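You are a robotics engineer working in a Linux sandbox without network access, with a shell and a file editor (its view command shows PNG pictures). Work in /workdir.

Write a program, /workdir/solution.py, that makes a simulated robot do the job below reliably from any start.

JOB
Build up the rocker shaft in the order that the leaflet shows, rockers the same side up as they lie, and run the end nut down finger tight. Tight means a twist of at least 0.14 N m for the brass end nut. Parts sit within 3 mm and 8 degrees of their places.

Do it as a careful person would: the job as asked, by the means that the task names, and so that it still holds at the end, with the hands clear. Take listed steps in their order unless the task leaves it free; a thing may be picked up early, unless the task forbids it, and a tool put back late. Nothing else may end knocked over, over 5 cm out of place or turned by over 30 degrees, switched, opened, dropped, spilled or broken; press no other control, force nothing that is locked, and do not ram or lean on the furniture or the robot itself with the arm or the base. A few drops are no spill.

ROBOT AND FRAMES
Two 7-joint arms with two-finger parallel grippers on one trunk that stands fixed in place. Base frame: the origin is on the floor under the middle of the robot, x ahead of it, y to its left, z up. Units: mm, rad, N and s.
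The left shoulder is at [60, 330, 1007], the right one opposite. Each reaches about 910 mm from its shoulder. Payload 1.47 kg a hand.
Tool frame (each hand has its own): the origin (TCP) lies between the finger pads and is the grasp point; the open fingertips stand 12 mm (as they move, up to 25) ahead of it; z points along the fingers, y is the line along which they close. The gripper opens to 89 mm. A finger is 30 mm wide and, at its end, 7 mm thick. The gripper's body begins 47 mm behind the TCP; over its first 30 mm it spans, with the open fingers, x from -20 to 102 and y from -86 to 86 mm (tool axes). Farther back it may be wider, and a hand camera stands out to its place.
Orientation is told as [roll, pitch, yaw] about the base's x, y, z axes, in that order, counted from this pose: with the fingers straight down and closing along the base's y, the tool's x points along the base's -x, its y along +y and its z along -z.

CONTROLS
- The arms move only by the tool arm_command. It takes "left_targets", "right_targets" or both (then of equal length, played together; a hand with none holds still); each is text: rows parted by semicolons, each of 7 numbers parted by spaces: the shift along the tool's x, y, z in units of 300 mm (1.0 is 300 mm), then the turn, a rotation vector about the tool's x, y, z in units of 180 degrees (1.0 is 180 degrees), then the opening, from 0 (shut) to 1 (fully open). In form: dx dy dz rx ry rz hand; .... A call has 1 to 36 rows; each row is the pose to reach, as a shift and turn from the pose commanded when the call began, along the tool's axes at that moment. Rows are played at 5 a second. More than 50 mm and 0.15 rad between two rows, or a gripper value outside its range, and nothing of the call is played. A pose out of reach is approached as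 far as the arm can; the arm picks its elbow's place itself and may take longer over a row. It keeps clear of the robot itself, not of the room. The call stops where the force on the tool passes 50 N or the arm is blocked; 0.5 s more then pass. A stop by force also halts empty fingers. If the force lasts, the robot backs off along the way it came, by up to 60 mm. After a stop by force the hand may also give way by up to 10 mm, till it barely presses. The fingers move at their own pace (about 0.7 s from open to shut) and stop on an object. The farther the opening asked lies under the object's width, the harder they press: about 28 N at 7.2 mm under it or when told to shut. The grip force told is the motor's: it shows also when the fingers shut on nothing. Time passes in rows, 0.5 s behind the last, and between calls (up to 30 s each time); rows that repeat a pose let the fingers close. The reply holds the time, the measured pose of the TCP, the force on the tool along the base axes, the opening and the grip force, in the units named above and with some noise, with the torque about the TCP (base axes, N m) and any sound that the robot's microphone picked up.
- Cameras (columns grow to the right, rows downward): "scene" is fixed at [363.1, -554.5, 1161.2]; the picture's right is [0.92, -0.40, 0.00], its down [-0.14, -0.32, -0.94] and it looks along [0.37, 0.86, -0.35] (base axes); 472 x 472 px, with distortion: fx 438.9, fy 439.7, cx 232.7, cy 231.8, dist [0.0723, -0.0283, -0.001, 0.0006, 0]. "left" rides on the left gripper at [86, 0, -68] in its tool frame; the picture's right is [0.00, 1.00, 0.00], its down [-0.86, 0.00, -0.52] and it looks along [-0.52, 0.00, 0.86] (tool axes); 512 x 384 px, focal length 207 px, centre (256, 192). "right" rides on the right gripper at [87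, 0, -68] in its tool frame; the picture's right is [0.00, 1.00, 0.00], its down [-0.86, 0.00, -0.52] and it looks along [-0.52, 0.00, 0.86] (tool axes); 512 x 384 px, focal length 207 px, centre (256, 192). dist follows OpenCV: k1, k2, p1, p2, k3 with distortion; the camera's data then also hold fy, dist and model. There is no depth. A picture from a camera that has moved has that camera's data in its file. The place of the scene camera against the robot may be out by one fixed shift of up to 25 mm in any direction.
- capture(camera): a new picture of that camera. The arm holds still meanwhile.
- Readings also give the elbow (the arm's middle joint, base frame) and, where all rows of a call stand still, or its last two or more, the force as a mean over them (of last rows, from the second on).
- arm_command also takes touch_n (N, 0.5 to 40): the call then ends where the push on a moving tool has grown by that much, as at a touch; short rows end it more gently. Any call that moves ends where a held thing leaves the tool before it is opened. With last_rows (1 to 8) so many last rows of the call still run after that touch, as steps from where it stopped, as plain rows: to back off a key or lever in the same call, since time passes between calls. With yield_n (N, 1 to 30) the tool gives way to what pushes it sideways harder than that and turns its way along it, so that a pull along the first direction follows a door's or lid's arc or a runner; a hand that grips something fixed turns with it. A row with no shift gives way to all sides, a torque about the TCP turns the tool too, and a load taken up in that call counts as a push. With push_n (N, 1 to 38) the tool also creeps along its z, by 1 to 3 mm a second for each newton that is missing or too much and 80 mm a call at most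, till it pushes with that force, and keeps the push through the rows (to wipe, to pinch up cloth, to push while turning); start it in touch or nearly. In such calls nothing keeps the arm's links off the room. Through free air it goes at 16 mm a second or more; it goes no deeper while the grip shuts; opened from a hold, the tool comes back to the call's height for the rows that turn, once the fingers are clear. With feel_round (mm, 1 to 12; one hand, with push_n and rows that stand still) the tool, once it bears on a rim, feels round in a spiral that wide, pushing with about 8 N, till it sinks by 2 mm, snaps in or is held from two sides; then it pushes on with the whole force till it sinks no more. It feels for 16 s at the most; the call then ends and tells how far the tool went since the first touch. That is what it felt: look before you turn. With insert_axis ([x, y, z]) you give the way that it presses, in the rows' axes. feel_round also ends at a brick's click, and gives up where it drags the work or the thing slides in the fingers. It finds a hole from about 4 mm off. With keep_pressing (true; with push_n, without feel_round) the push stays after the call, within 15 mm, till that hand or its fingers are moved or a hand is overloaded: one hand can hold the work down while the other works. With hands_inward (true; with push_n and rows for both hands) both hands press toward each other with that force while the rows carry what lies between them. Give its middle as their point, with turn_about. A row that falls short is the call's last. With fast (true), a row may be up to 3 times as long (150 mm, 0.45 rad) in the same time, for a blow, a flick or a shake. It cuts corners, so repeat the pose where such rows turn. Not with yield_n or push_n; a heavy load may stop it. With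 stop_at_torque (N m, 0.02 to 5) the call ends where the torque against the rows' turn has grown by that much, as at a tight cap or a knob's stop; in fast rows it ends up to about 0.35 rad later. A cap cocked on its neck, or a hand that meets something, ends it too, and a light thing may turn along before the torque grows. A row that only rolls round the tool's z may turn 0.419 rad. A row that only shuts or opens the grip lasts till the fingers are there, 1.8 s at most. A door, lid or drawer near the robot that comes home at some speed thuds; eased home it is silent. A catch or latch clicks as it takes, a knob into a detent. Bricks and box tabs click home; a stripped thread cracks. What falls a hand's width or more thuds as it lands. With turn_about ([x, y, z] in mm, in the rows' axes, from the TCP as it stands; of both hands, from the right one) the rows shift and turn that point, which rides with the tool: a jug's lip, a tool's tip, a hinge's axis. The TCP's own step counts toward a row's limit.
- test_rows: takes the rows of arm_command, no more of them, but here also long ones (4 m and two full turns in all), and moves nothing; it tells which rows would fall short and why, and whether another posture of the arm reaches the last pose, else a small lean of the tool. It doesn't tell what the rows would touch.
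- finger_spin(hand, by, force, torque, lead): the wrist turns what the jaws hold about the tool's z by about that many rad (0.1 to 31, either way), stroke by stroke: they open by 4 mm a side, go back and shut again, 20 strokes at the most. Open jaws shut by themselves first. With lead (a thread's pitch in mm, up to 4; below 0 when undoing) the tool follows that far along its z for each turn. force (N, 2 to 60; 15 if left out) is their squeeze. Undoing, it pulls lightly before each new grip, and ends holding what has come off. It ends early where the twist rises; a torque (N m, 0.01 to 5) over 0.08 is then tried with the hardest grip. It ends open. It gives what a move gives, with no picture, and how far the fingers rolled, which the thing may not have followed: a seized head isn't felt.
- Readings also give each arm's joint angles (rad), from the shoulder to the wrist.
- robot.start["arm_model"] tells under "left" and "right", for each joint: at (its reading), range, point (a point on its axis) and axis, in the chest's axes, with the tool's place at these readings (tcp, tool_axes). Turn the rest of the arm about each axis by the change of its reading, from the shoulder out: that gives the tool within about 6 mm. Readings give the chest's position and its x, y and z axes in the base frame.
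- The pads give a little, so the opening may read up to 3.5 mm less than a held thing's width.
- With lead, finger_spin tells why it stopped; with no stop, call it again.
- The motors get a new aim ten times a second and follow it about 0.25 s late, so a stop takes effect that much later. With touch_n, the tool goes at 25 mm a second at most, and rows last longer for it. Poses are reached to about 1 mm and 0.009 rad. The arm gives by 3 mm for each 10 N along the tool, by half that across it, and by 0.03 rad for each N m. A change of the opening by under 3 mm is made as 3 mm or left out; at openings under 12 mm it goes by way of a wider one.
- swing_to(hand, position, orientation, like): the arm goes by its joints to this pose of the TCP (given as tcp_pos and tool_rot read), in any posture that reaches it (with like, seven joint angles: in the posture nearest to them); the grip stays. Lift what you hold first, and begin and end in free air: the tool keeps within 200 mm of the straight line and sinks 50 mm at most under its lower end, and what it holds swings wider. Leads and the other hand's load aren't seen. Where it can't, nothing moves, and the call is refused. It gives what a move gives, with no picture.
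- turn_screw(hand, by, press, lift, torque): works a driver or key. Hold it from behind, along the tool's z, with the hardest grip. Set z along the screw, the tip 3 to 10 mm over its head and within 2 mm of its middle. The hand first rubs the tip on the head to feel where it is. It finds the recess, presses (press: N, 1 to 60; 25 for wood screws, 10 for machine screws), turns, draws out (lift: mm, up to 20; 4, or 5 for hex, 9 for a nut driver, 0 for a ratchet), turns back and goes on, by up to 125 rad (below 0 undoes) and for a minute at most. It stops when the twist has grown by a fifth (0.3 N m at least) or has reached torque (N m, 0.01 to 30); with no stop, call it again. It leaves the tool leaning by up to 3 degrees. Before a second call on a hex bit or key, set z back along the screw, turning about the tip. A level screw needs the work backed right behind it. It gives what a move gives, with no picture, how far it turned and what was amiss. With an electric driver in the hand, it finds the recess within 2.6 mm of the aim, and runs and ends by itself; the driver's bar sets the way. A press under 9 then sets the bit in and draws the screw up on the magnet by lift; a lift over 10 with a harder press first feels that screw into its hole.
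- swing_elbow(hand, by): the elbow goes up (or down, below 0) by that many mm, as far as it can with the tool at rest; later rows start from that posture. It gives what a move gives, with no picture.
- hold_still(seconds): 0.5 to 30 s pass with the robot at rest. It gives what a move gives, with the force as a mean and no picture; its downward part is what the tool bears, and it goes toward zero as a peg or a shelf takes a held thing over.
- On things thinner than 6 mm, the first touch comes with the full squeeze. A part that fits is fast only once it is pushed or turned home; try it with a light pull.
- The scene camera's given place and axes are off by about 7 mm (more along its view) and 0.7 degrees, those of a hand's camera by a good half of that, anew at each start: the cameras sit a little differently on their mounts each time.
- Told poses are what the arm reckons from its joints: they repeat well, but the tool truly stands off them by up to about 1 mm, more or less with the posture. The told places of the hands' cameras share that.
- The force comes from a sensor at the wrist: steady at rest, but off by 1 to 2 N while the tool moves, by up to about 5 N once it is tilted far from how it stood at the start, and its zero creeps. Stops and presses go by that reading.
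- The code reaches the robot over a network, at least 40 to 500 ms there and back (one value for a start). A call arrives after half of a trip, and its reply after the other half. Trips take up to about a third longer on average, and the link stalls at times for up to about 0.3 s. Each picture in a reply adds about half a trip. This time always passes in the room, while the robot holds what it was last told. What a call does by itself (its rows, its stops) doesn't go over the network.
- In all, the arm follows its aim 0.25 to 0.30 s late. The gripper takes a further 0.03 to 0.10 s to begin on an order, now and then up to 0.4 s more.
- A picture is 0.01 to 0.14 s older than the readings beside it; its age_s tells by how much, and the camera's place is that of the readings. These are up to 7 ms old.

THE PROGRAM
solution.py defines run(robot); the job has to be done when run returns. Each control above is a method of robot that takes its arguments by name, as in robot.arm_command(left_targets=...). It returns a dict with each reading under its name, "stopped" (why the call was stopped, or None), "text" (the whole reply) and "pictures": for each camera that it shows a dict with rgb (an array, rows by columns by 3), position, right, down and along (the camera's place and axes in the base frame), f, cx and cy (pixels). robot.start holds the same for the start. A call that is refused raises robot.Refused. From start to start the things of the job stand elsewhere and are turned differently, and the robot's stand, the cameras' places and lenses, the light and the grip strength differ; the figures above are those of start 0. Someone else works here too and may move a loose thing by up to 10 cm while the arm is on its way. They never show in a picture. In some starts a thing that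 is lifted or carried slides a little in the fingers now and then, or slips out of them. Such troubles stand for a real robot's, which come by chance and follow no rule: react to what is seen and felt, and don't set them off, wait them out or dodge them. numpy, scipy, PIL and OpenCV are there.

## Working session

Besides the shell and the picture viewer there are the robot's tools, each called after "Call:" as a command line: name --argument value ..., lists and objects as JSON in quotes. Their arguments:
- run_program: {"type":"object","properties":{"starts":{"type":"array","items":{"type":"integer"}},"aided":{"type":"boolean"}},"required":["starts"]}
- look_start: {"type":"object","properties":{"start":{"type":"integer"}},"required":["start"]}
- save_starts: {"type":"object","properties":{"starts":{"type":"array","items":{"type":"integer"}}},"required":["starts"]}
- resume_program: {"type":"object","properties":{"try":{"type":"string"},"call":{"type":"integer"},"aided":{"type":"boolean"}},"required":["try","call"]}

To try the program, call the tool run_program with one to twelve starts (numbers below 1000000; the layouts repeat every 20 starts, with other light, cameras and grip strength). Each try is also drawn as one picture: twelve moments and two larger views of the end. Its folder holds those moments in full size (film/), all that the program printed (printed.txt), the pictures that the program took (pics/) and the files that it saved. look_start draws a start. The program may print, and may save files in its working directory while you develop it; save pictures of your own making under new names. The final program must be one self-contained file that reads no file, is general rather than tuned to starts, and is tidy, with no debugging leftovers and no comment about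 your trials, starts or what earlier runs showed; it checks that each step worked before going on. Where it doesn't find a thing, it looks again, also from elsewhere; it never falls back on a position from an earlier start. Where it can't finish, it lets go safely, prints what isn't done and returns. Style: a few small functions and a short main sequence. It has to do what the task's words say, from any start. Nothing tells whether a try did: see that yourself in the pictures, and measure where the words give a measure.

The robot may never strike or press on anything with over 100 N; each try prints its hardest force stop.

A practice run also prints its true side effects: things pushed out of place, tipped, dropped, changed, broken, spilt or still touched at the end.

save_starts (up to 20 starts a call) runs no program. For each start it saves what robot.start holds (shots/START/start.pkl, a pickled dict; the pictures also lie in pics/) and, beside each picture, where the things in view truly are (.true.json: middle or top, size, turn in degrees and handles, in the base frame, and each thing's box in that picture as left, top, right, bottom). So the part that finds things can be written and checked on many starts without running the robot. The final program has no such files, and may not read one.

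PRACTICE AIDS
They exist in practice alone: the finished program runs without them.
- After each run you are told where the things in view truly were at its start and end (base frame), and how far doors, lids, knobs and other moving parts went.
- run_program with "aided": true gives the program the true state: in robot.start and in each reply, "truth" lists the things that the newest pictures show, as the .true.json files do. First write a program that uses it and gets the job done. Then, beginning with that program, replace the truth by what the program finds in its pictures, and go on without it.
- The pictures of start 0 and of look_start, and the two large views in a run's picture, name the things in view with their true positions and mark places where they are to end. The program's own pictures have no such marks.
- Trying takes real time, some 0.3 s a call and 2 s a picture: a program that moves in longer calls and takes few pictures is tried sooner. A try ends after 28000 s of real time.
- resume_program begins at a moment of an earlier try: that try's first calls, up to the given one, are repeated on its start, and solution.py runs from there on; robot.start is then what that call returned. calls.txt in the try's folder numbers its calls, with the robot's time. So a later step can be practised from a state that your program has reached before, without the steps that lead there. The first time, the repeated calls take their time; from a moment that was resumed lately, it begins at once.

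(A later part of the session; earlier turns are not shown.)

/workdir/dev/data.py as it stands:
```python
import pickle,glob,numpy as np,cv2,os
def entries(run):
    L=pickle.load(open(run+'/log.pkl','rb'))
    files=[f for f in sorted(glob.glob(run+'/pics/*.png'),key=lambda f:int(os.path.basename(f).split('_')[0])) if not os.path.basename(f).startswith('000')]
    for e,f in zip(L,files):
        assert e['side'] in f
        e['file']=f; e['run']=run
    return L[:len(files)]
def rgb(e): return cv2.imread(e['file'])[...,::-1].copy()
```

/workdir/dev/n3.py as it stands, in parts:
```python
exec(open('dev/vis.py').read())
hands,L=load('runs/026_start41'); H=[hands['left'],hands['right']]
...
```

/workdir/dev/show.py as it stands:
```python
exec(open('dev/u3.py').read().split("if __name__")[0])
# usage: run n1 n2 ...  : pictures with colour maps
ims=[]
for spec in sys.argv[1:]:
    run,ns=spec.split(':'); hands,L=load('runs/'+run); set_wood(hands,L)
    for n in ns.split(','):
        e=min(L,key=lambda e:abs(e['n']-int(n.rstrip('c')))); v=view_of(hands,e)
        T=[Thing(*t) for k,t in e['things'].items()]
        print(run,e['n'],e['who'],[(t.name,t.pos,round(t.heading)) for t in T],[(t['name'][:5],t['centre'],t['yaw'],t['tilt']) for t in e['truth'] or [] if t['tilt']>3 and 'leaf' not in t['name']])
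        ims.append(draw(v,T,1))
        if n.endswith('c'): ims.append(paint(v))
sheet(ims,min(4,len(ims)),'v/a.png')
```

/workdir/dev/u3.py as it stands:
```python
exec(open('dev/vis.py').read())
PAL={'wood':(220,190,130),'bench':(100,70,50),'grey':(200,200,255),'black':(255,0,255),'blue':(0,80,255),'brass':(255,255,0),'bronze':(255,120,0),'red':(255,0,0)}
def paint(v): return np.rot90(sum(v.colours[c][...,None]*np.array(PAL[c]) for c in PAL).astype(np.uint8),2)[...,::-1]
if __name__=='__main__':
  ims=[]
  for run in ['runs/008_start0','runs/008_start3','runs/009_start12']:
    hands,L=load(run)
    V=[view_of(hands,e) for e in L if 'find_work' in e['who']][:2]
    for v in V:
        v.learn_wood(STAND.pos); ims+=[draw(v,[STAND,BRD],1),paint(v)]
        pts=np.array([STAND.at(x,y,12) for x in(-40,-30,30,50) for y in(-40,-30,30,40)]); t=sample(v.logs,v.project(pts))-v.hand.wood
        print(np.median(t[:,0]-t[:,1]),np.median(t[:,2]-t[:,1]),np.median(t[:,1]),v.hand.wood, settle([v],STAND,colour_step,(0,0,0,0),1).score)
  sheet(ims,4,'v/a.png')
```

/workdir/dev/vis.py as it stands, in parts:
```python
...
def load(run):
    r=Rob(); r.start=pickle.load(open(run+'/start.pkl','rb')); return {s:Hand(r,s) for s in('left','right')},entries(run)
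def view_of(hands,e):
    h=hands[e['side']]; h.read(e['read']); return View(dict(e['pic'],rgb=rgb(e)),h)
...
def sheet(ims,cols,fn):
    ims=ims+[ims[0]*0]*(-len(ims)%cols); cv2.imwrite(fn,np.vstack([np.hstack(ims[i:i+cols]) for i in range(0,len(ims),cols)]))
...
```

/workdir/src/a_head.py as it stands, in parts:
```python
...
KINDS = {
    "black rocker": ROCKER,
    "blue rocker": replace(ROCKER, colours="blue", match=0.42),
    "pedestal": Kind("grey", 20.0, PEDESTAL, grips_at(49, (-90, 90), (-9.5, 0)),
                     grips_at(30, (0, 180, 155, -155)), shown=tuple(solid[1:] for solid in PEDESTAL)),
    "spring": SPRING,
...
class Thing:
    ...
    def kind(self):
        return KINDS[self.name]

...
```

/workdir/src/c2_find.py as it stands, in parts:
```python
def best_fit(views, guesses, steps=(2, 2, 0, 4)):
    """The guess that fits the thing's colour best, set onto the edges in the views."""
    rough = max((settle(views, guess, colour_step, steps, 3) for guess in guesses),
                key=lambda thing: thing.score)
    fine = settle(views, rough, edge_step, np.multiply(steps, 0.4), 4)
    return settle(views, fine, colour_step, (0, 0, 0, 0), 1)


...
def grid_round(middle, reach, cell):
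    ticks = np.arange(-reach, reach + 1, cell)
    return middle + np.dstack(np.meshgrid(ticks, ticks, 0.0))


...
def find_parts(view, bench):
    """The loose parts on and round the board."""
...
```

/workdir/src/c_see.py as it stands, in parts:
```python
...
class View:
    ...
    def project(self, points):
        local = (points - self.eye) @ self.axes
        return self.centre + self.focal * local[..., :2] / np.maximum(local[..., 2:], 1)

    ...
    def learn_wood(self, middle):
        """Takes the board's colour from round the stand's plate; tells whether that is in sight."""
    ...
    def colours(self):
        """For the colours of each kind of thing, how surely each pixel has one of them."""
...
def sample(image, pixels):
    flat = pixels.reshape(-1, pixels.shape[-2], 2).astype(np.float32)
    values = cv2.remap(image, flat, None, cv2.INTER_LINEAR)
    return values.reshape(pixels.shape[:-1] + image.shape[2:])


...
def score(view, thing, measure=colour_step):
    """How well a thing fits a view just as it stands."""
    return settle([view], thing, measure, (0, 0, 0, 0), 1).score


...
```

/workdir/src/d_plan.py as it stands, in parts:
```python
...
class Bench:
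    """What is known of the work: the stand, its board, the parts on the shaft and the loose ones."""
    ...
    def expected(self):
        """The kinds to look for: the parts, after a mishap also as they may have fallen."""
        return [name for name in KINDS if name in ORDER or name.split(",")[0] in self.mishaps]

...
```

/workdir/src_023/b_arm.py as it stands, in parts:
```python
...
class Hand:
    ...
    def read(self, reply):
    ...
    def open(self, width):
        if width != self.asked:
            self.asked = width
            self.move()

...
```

```bash
cd /workdir; grep -E 'FOUND|^   #(4[0-9]|5[0-9]|6[0-9]|7[0-9]|8[0-9]|9[0-9]|10[0-9]) .*(close_on>open|lay_down>let_go>open)|again' runs/036_start51/printed.txt | head -24 | sed 's/add_part>//g' | cut -c1-150; python dev/show.py 036_start51:53,59,121,124 2>&1 | cut -c1-260
```

```text
FOUND black rocker [619.75676142 413.23573986 749.74127197] 353.6 0.35309088230133057 -68 40.0 14 (0.0, 0.0) 
the black rocker slipped in the fingers; trying again
FOUND black rocker [765.85676142 414.93573986 749.74127197] -4.200000000000011 0.30532917380332947 0 40.0 14 (0.0, 0.0) SHIFT
the black rocker, upside down is not where it was; trying again
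the black rocker, pad up is not where it was; trying again
FOUND black rocker [765.85676142 414.83573986 749.74127197] -3.8000000000000114 0.31836339831352234 0 40.0 14 (0.0, 0.0) SHIFT
the black rocker, upside down is not where it was; trying again
FOUND black rocker [765.75676142 415.03573986 749.74127197] -3.9999999999999893 0.30599647760391235 0 40.0 14 (0.0, 0.0) SHIFT
the black rocker, upside down is not where it was; trying again
FOUND black rocker [765.65676142 414.93573986 749.74127197] -4.399999999999988 0.33555346727371216 0 40.0 14 (0.0, 0.0) SHIFT
the black rocker, upside down is not where it was; trying again
FOUND black rocker [765.85676142 415.13573986 749.74127197] -4.2 0.3106662631034851 0 40.0 14 (0.0, 0.0) SHIFT
the black rocker, upside down is not where it was; trying again
FOUND black rocker [765.95676142 414.93573986 749.74127197] -3.8 0.3040659427642822 0 40.0 14 (0.0, 0.0) SHIFT
the black rocker, upside down is not where it was; trying again
the black rocker, pad up is not where it was; trying again
the black rocker, upside down is not where it was; trying again
FOUND black rocker [766.15676142 415.03573986 749.74127197] -4.400000000000006 0.316001296043396 0 40.0 14 (0.0, 0.0) SHIFT
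the black rocker, upside down is not where it was; trying again
FOUND black rocker [689.85676142 408.73573986 749.74127197] 7.600000000000011 0.3465226888656616 -68 40.0 14 (0.0, 0.0) 
FOUND pedestal [630.35676142 304.63573986 749.74127197] -0.7999999999999886 0.6845216155052185 -90 40.0 14 (0.0, 0.0) 
FOUND blue rocker [ 620.45676142 -104.06426014  749.74127197] 4.600000000000006 0.6694766283035278 68 40.0 14 (0.0, 0.0) 
FOUND spring [621.25676142 -18.66426014 749.74127197] 0.0 0.6171700954437256 60 40.0 14 (0.0, 0.0) 
the black rocker, upside down is not where it was; trying again
036_start51 53 add_part>fetch>look_closely [('black rocker, upside down', array([566.46, 421.64, 737.74]), 277)] [('black', [562.0, 422.0, 753.0], -172.0, 168)]
036_start51 59 add_part>fetch>look_closely [('black rocker, pad up', array([566.16, 421.94, 737.74]), 454)] [('black', [562.0, 422.0, 753.0], -172.0, 168)]
036_start51 121 add_part>fetch>look_for>survey [] [('black', [562.0, 422.0, 753.0], -172.0, 168)]
036_start51 124 add_part>fetch>look_closely [('black rocker, upside down', array([565.26, 420.64, 737.74]), 275)] [('black', [562.0, 422.0, 753.0], -172.0, 168)]
```

View /workdir/v/a.png

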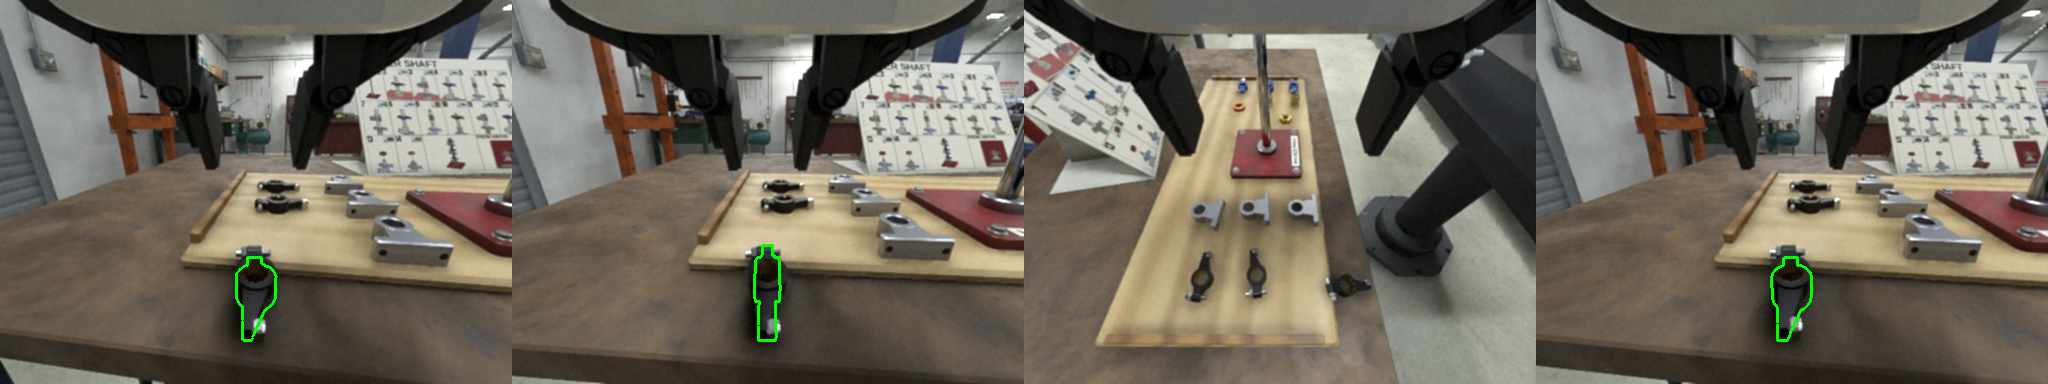

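```bash
cd /workdir; cat > dev/n6.py <<'EOF'
exec(open('dev/vis.py').read())
run='runs/036_start51'; hands,L=load(run); H=[hands['left'],hands['right']]
ST=Thing('stand',np.array([685,160,749.74])); b=Bench(H,ST,replace(BRD,pos=np.array([735,160,749.74]))); b.mishaps.add('black rocker')
for h in H:
    e=[e for e in L if e['side']==h.side][0]; view_of(hands,e).learn_wood(ST.pos)
ims=[]
for e in L:
    if e['n'] in(53,59,124):
        v=view_of(hands,e); part=Thing(*e['things']['part'])
        names=[name for name in b.expected() if KINDS[name].colours==part.kind.colours]; spots=grid_round(part.pos,10,10).reshape(-1,3)
        fits=[best_fit([v],[Thing(name,spot,part.heading+turn) for spot in spots]) for name in names for turn in{0,KINDS[name].period/2}]
        print(e['n'],[(f.name[14:],f.pos[:2].round().tolist(),round(f.heading),round(float(f.score),2),round(float(score(v,f,edge_step)),1)) for f in fits])
        ims.append(np.rot90(np.dstack([v.colours['black']*255]*3).astype(np.uint8),2))
        u=v.project(np.array([[560,422,755],[545,400,740],[545,445,740],[530,380,740.],[560,470,740]])); t=sample(v.logs,u)-v.hand.wood; print(np.c_[t[:,0]-t[:,1],t[:,2]-t[:,1],t[:,1]].round(2).tolist())
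    if 'survey' in e['who'] and e['side']=='left' and 40<e['n']<70:
        v=view_of(hands,e); print(e['n'],[(p.name[12:],p.pos[:2].round().tolist(),round(p.heading),round(float(p.score),2)) for p in find_parts(v,b) if p.sort=='black rocker'])
sheet(ims,3,'v/a.png')
EOF
python dev/n6.py | cut -c1-700
```

```text
43 [('', [764.0, 416.0], -4, 0.51), ('', [689.0, 410.0], 8, 0.52), ('', [755.0, 395.0], 169, 0.2), (', upside down', [764.0, 415.0], 371, 0.39), (', upside down', [690.0, 410.0], 19, 0.39), (', upside down', [566.0, 422.0], 277, 0.25), (', pad down', [689.0, 412.0], 14, 0.5), (', pad down', [761.0, 416.0], 6, 0.53), (', pad down', [754.0, 394.0], 180, 0.21), (', pad up', [690.0, 412.0], 194, 0.44), (', pad up', [761.0, 416.0], 193, 0.41)]
53 [('', [583.0, 422.0], 285, 0.14, 4.1), ('', [559.0, 426.0], 456, 0.14, 3.6), ('upside down', [582.0, 422.0], 280, 0.12, 4.3), ('upside down', [562.0, 413.0], 463, 0.17, 3.5), ('pad down', [555.0, 411.0], 281, 0.12, 3.3), ('pad down', [555.0, 411.0], 457, 0.15, 3.5), ('pad up', [558.0, 437.0], 287, 0.14, 3.4), ('pad up', [556.0, 411.0], 461, 0.11, 3.2)]
[[0.019999999552965164, -0.17000000178813934, -1.940000057220459], [-0.029999999329447746, 0.1599999964237213, -0.8799999952316284], [-0.009999999776482582, 0.1599999964237213, -0.7799999713897705], [-0.009999999776482582, 0.10999999940395355, -0.9700000286102295], [0.009999999776482582, 0.07999999821186066, -0.5899999737739563]]
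56 [('', [764.0, 415.0], -4, 0.52), ('', [690.0, 411.0], 7, 0.53), ('', [580.0, 418.0], 359, 0.2), ('', [757.0, 438.0], 354, 0.2), ('', [566.0, 420.0], 259, 0.23), (', upside down', [765.0, 416.0], 371, 0.42), (', upside down', [690.0, 409.0], 191, 0.48), (', upside down', [579.0, 418.0], 185, 0.22), (', pad down', [762.0, 421.0], 4, 0.5), (', pad down', [690.0, 416.0], 370, 0.43), (', pad down', [583.0, 425.0], 186, 0.21), (', pad down', [757.0, 440.0], 357, 0.2), (', pad down', [756.0, 406.0], 377, 0.2), (', pad up', [762.0, 420.0], 180, 0.35), (', pad up', [691.0, 414.0], 190, 0.37), (', pad up', [577.0, 434.0], 169, 0.21), (', pad up', [757.0, 441.0], 182, 0.22), (', pad up', [566.0, 422
59 [('', [558.0, 427.0], 456, 0.17, 3.3), ('', [583.0, 423.0], 645, 0.18, 4.0), ('upside down', [571.0, 422.0], 462, 0.15, 3.8), ('upside down', [582.0, 424.0], 636, 0.16, 4.1), ('pad down', [573.0, 426.0], 450, 0.13, 3.8), ('pad down', [562.0, 424.0], 629, 0.09, 3.5), ('pad up', [566.0, 426.0], 454, 0.13, 3.4), ('pad up', [576.0, 423.0], 622, 0.06, 4.0)]
[[0.11999999731779099, -0.17000000178813934, -2.2799999713897705], [-0.03999999910593033, 0.1599999964237213, -0.8299999833106995], [-0.029999999329447746, 0.14000000059604645, -0.7400000095367432], [-0.029999999329447746, 0.09000000357627869, -0.9900000095367432], [0.0, 0.10000000149011612, -0.5299999713897705]]
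62 [('', [764.0, 416.0], -4, 0.53), ('', [690.0, 411.0], 7, 0.51), ('', [565.0, 421.0], 262, 0.29), ('', [633.0, 307.0], 229, 0.22), (', upside down', [765.0, 415.0], 8, 0.41), (', upside down', [690.0, 409.0], 192, 0.45), (', upside down', [566.0, 420.0], 275, 0.35), (', upside down', [634.0, 307.0], 248, 0.22), (', upside down', [757.0, 395.0], 186, 0.2), (', pad down', [763.0, 417.0], 2, 0.53), (', pad down', [691.0, 413.0], 9, 0.39), (', pad down', [567.0, 424.0], 276, 0.23), (', pad down', [757.0, 393.0], 184, 0.21), (', pad up', [764.0, 417.0], 183, 0.48), (', pad up', [691.0, 412.0], 190, 0.39), (', pad up', [566.0, 423.0], 457, 0.24), (', pad up', [618.0, 317.0], 209, 0.26), (', pad 
124 [('', [584.0, 424.0], 279, 0.14, 4.1), ('', [560.0, 408.0], 457, 0.15, 3.6), ('upside down', [583.0, 421.0], 280, 0.12, 4.3), ('upside down', [562.0, 413.0], 464, 0.16, 3.5), ('pad down', [556.0, 411.0], 283, 0.12, 3.3), ('pad down', [555.0, 411.0], 457, 0.14, 3.6), ('pad up', [558.0, 435.0], 284, 0.12, 3.2), ('pad up', [567.0, 424.0], 458, 0.03, 3.6)]
[[0.009999999776482582, 0.029999999329447746, -1.3200000524520874], [-0.019999999552965164, 0.18000000715255737, -0.9100000262260437], [-0.009999999776482582, 0.14000000059604645, -0.7599999904632568], [-0.0, 0.15000000596046448, -0.9700000286102295], [0.009999999776482582, 0.09000000357627869, -0.5199999809265137]]
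```

View /workdir/v/a.png

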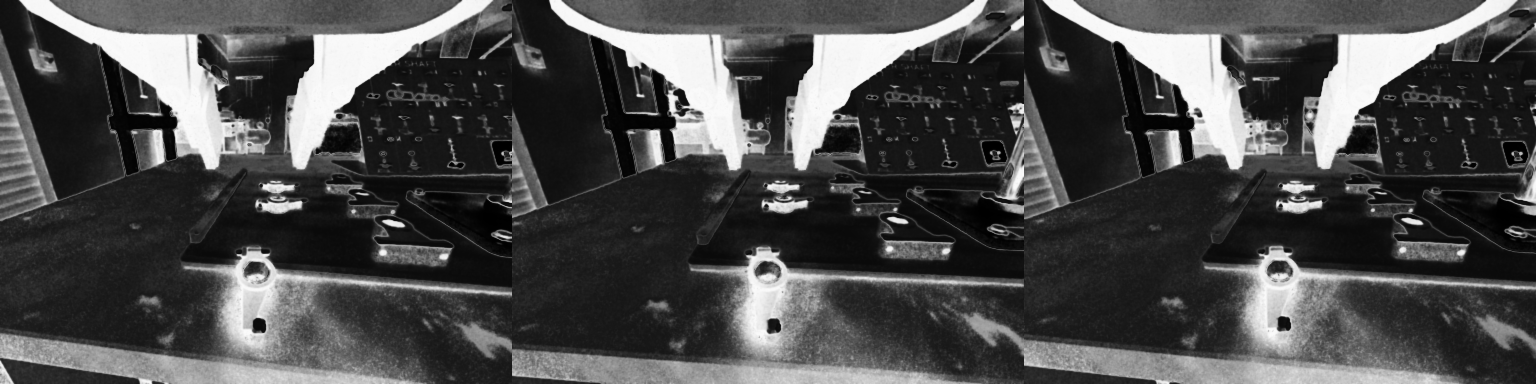

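```bash
cd /workdir; wc -l src/*.py; cat dev/build.sh; cat src/e_steps.py
```

```text
  198 src/a_head.py
  173 src/b_arm.py
  136 src/c2_find.py
  136 src/c_see.py
  294 src/d_plan.py
  403 src/e_steps.py
 1340 total
#!/bin/bash
cd /workdir; cat src/a_head.py src/b_arm.py src/c_see.py src/c2_find.py src/d_plan.py src/e_steps.py "$@" > solution.py; python -c "import ast;ast.parse(open('/workdir/solution.py').read())"
# ---------------------------------------------------------------- looking round

def park(bench, hand):
    """Draws a hand back in front of its shoulder."""
    if np.linalg.norm(hand.pos - hand.home) > 20:
        travel(bench, hand, hand.rest)


def go(bench, hand, joints):
    """Brings one arm to a posture with the other one out of its way."""
    for other in bench.hands:
        if other is not hand:
            park(bench, other)
    travel(bench, hand, joints)


def find_work(hands):
    """Looks ahead with both hands till the stand and its board are found."""
    for inward, lean in ((40, 30), (10, 30), (60, 10), (20, 0), (40, 20)):
        for hand in hands:
            hand.swing(hand.posture(hand.home, -inward * hand.outward, lean))
        views = [hand.look() for hand in hands]
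        stand = find_stand(views)
        board = stand and find_board(views, stand)
        if board:
            bench = Bench(hands, stand, board)
            with suppress(Trouble):
                measure_stand(bench)
                return bench
            withdraw(bench)
    raise Trouble("the stand was not found")


def follow_stand(bench, view):
    """Takes note where the view shows that the stand has been moved; tells whether it has."""
    old = bench.stand
    here = best_fit([view], [old], (2, 2, 0, 1))
    for new in search(view, "stand", grid_round(old.pos, 200, 4)):
        turn = wrap(new.heading - old.heading, 90)
        if new.score > 1.15 * here.score and (new.distance(old) > 9 or abs(turn) > 4):
            bench.stand, bench.measured = replace(new, heading=old.heading + turn), False
    return bench.stand is not old


def survey(bench, hand, lookout):
    """Looks over the hand's side of the board from one of three places."""
    lookouts = [(-75, 240, 248), (-140, 200, 240), (-100, 320, 200)]
    joints = [hand.posture(bench.board.at(x, y * hand.outward, z), bench.board.heading - 90 * hand.outward, 5)
              for x, y, z in np.roll(lookouts, -lookout, 0)]
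    go(bench, hand, next((found for found in joints if found is not None), None))
    hand.open(hand.FULL_OPENING)
    view = hand.look()
    follow_stand(bench, view)
    bench.seen = ([part for part in bench.seen if bench.side_of(part) is not hand]
                  + [part for part in find_parts(view, bench) if bench.side_of(part) is hand])


def look_for(bench, name, attempt):
    """Looks where the parts of a sort were; while one is lacking, on both sides and from elsewhere."""
    for lookout in range(attempt, attempt + 3):
        sides = bench.hands if bench.lacks(name) else [bench.side_of(part) for part in bench.loose(name)]
        for hand in bench.hands:
            if hand in sides:
                survey(bench, hand, lookout)
        if not bench.lacks(name):
            return


def look_down_on(bench, grip, seat):
    """Goes over a seat, the open fingers on both sides of the shaft, and takes a picture."""
    hand = grip.hand
    go(bench, hand, seat and gate_to(bench, grip, seat))
    hand.open(grip.width + 20)
    pos, axes = grip.pose(seat)
    caution = {} if bench.measured else {"touch_n": 6}
    hand.move(pos + HOVER * UP, axes, **caution)
    return hand.look()


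def back_off(hand):
    """Draws the hand away from the shaft."""
    back = hand.axes[:, 0] * [1, 1, 0]
    hand.move(hand.pos + 100 * back / np.linalg.norm(back))


def look_at_shaft(bench, grip, name):
    """A picture from over the seat that a part of this kind would take next."""
    view = look_down_on(bench, grip, seat_for(bench, grip, name))
    back_off(grip.hand)
    return view


def measure_stand(bench):
    """Sets the stand's place and heading right, at first also its height, from a look with each hand."""
    free, fits = np.array([1, 1, not bench.fitted]), []
    guesses = [replace(bench.stand, pos=bench.stand.pos + shift)
               for shift in np.unique(free * list(product((-9, 0, 9), repeat=3)), axis=0)]
    for hand in bench.hands:
        view = look_at_shaft(bench, Grip(hand, 0, (0, 0), 60, LEAN), "collar")
        view.hide(bench.column())
        fits.append(best_fit([view], guesses, (*2.5 * free, 1.5)))
    places = np.array([fit.pos for fit in fits])
    if min(fit.score for fit in fits) < bench.stand.kind.match or np.ptp(places, 0).max() > 14:
        raise Trouble("the stand is not where it was")
    pos = places.mean(0)
    bench.measured = np.linalg.norm(pos - bench.stand.pos) < 8
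    bench.stand, bench.aims = Thing("stand", pos, np.mean([fit.heading for fit in fits])), {}
    bench.board = replace(bench.board, pos=np.r_[bench.board.pos[:2], pos[2]])


def take_aim(bench, grip, name):
    """Looks at the shaft just as the hand looks at a loose part, so that its errors cancel."""
    top = read_seat(look_at_shaft(bench, grip, name), bench, bench.top())
    if top is None:
        bench.measured = False
        raise Trouble("the shaft is not where it was")
    bench.aims[grip.hand, grip.lean] = (top.pos - bench.stand.pos) * [1, 1, 0]


# ---------------------------------------------------------------- taking parts

def let_go(hand, width):
    hand.grip = None
    hand.open(width)
    hand.move(hand.pos + HOVER * UP)


def close_on(grip, part, to=0.0):
    """Comes down round a part and shuts the fingers; tells whether nothing was felt in the way."""
    hand = grip.hand
    pos, axes = grip.pose(part)
    hand.open(grip.width + grip.play)
    hand.move(pos + 35 * UP, axes)
    for _ in range(2):
        if hand.move(pos, axes, step=4, touch_n=5) or hand.pos[2] < pos[2] + (3 if grip.carries else 7):
            hand.open(to)
            miss = hand.pos - pos
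            ahead = miss @ toward(part.heading + grip.heading)
            hand.grip = replace(grip, slack=(grip.slack[0] + ahead, grip.slack[1] + miss[2]))
            hand.load = part
            return True
    return False


def look_closely(bench, part, grip, hover):
    """Brings the open hand over a loose part; returns the part as it is seen from there."""
    try:
        go(bench, grip.hand, hover)
    except Trouble:
        bench.misses.append((part, grip))
        raise
    grip.hand.open(grip.width + grip.play)
    found = locate(grip.hand.look(), bench, part)
    bench.forget(part)
    if found is None:
        raise Trouble(f"the {part.name} is not where it was")
    bench.seen.append(found)
    return found


def pick_up(bench, part, grip):
    """Takes a loose part and lifts it, drawing it out from under the stack first where it lies close."""
    hand, gap = grip.hand, part.distance(bench.stand)
    if not close_on(grip, part) or not hand.holds_true():
        bench.misses.append((part, grip))
        let_go(hand, grip.width + grip.play)
        raise Trouble(f"the {part.sort} did not come between the fingers")
    bench.forget(part)
    bench.misses.clear()
    if gap < NEAR:
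        hand.move(hand.pos + (part.pos - bench.stand.pos) * [1, 1, 0] * (NEAR / gap - 1) + 5 * UP, touch_n=8)
    hand.move(hand.pos + HOVER * UP)
    hand.check_hold()


def lay_down(bench, hand):
    """Sets the held part down on a clear place of the board or, failing that, right below the hand."""
    grip, low = hand.grip, np.r_[hand.pos[:2], bench.board.pos[2]]
    with suppress(Trouble):
        place, hover = free_place(bench, grip, hand.load, hand.joints) or (None, None)
        travel(bench, hand, hover)
        low, axes = grip.tipped.pose(place)
        hand.move(low + 45 * UP, axes)
        bench.seen.append(place)
    hand.move(low, step=3, touch_n=4)
    let_go(hand, max(hand.width, grip.width) + grip.play)


def empty_hands(bench):
    for hand in bench.hands:
        if hand.grip and hand.width > 4:
            lay_down(bench, hand)
        elif hand.grip:
            hand.grip = None
            hand.open(45)


def withdraw(bench):
    empty_hands(bench)
    for hand in bench.hands:
        with suppress(Trouble):
            park(bench, hand)


def fetch(bench, name, attempt):
    """Picks up a part of this sort, ready for the shaft; returns the hand that holds it."""
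    look_for(bench, name, attempt)
    for looks in range(8):
        if not bench.measured:
            measure_stand(bench)
        part, grip, hover = choose(bench, name)
        if grip.carries and (grip.hand, grip.lean) not in bench.aims:
            take_aim(bench, grip, name)
        found = look_closely(bench, part, grip, hover)
        if found.name != part.name or found.distance(part) > 10 or abs(found.heading - part.heading) > 12:
            if grip.carries or looks < 3:
                continue
            found = part
        if grip.hover(found, bench.relief(found), hover) is not None:
            pick_up(bench, found, grip)
            if grip.carries:
                return grip.hand
            lay_down(bench, grip.hand)
            if grip.tips:
                look_for(bench, name, attempt)
    raise Trouble(f"the {name} lies awkwardly")


# ---------------------------------------------------------------- fitting parts

def bring_over_shaft(bench, hand):
    """Holds the part just over the shaft's end; returns its seat as this hand sees it."""
    grip = replace(hand.grip, slack=(0, 0))
    seat = seat_for(bench, grip, hand.load.name)
    travel(bench, hand, seat and gate_to(bench, grip, seat))
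    hand.check_hold()
    if follow_stand(bench, hand.look()):
        raise Trouble("the stand has been moved")
    seat = replace(seat, pos=seat.pos + bench.aims[hand, grip.lean])
    hand.move(*hand.grip.pose(bench.over_shaft(seat)))
    return seat


def slide_on(bench, hand, seat):
    """Feels the held part onto the shaft and carries it down; tells whether it got to its seat."""
    def level():
        return hand.pos[2] - low[2] + bottom

    def sink(to, **options):
        hand.move(np.r_[aim, low[2] + to - bottom], axes, **options)

    low, axes = hand.grip.pose(seat)
    aim, bottom = low[:2], seat.pos[2] - bench.stand.pos[2]
    for radius in (4, 6, 8):
        if hand.holds() and level() > SHOULDER - 6:
            sink(max(bottom, SHOULDER - 16), step=2.5, touch_n=3)
        if hand.holds() and level() > SHOULDER - 6:
            hand.feel_down(radius)
            aim = hand.pos[:2]
    for _ in range(3):
        if hand.holds() and bottom + 1.5 < level() <= SHOULDER - 6:
            sink(bottom + 0.5, step=6, touch_n=8)
    return level() < min(bottom + 8, SHOULDER - 9)


def lift_off(bench, hand, seat):
    """Draws the held part back up and off the shaft; tells whether it came."""
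    pos, axes = hand.grip.pose(bench.over_shaft(seat))
    for _ in range(3):
        if hand.holds() and hand.move(np.r_[hand.pos[:2], pos[2] + 8], axes, step=6, touch_n=8):
            back_off(hand)
            return True
    return False


def release(grip, part):
    """Lets go of a part on the shaft and draws back; returns a picture from over it."""
    hand = grip.hand
    hand.grip = None
    hand.open(grip.width + 14)
    pos, axes = grip.pose(part)
    if hand.pos[2] > pos[2] + HOVER:
        hand.move(pos + HOVER * UP, axes, step=6, touch_n=6)
    else:
        hand.move(np.r_[hand.pos[:2], pos[2] + HOVER], axes)
    view = hand.look()
    back_off(hand)
    return view


def straighten(bench, top, under=None):
    """Turns the top part, or the one under it, toward its heading.

    Returns the two as they sit then; None for the top one if its seat is felt to be bare.
    """
    grip = turning_grip(bench, under or top, covered=bool(under))
    if grip is None:
        return top, under
    hand = grip.hand
    top = read_seat(look_down_on(bench, grip, under or top), bench, top, within=0) or top
    part = under.in_line_with(top) if under else top
    bare = close_on(grip, part, to=grip.width - 9) and hand.width < grip.width - 6 and not under
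    if hand.holds_true():
        part = righted(bench, part)
        pos, axes = hand.grip.pose(part)
        hand.move(pos + 0.5 * UP, axes)
        top = top if under else part
    seen, under = read_stack(release(grip, part), bench, top)
    return None if bare else seen or top, under


def true_up(bench, top, under):
    """Sets the newly fitted part straight, and the one under it; tells whether both sit right then."""
    for _ in range(8):
        if top and abs(misturn(bench, under)) > 5:
            top, under = straighten(bench, top, under)
        elif abs(misturn(bench, top)) > 4:
            top, under = straighten(bench, top)
    if not top:
        raise Trouble("the part fell beside the shaft")
    return max(abs(misturn(bench, top)), abs(misturn(bench, under))) < 8


def fit_part(bench, hand):
    """Puts the held part on the shaft, turned as the leaflet shows; tells whether it sits straight."""
    grip, name = hand.grip, hand.load.name
    seat = bring_over_shaft(bench, hand)
    carried = slide_on(bench, hand, seat)
    if not carried and lift_off(bench, hand, seat):
        del bench.aims[hand, LEAN]
        raise Trouble(f"the {name} did not go down the shaft")
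    top, under = read_stack(release(grip, seat), bench, seat)
    if carried and top:
        bench.aims[hand, LEAN] += (top.pos - seat.pos) / 2
    else:
        top, under = straighten(bench, top or seat)
    return true_up(bench, top, under)


def run_down(hand, seat):
    """Sets the held nut on the thread and turns it down; tells whether it has come up tight."""
    low, axes = hand.grip.pose(seat)
    rise = SHAFT_TOP - SHOULDER
    for _ in range(2):
        if hand.move(low + (rise + 1.5) * UP, axes, step=1, touch_n=3):
            break
    if not hand.holds() or hand.pos[2] > low[2] + rise + 5:
        return False
    hand.open(hand.grip.width + 5)  # a loose nut finds the thread without jolting the stand
    for _ in range(8):
        hand.move(low + max(rise - 1, 0.5) * UP)
        rolled, tight = hand.screw(10)
        rise -= THREAD_PITCH * rolled / (2 * np.pi)
        if tight or not hand.holds():
            return tight and rise < 4
    return False


def fit_nut(bench, hand):
    """Runs the held nut down tight; tells whether the rocker under it still sits straight."""
    grip = hand.grip
    seat = bring_over_shaft(bench, hand)
    tight = run_down(hand, seat)
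    if not tight:
        hand.open(0)
        if lift_off(bench, hand, seat):
            raise Trouble("the nut did not take the thread")
    top, under = read_stack(release(grip, seat), bench, seat)
    if not tight:
        raise Trouble("the nut is not tight on the shaft")
    return true_up(bench, top or seat, under)


def add_part(bench, name):
    """Fetches the next part and fits it, trying anew where that goes wrong."""
    fit = fit_nut if name == "nut" else fit_part
    for attempt in range(12):
        try:
            straight = fit(bench, fetch(bench, name, attempt))
            break
        except Trouble as trouble:
            print(f"{trouble}; trying again")
            bench.mishaps.add(name)
            empty_hands(bench)
    else:
        raise Trouble(f"the {name} could not be fitted")
    bench.fitted.append(name)
    if not straight:
        raise Trouble(f"the {name} or the part under it does not sit straight")


def run(robot):
    bench = None
    try:
        bench = find_work([Hand(robot, side) for side in ("left", "right")])
        for name in ORDER:
            add_part(bench, name)
        print("The rocker shaft is built up and its nut is tight.")
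    except (Trouble, robot.Refused) as trouble:
        left = ORDER[len(bench.fitted):] if bench else ORDER
        print(f"Not done: {trouble}. Still to be fitted: {', '.join(left) or 'nothing'}.")
    if bench:
        withdraw(bench)
```

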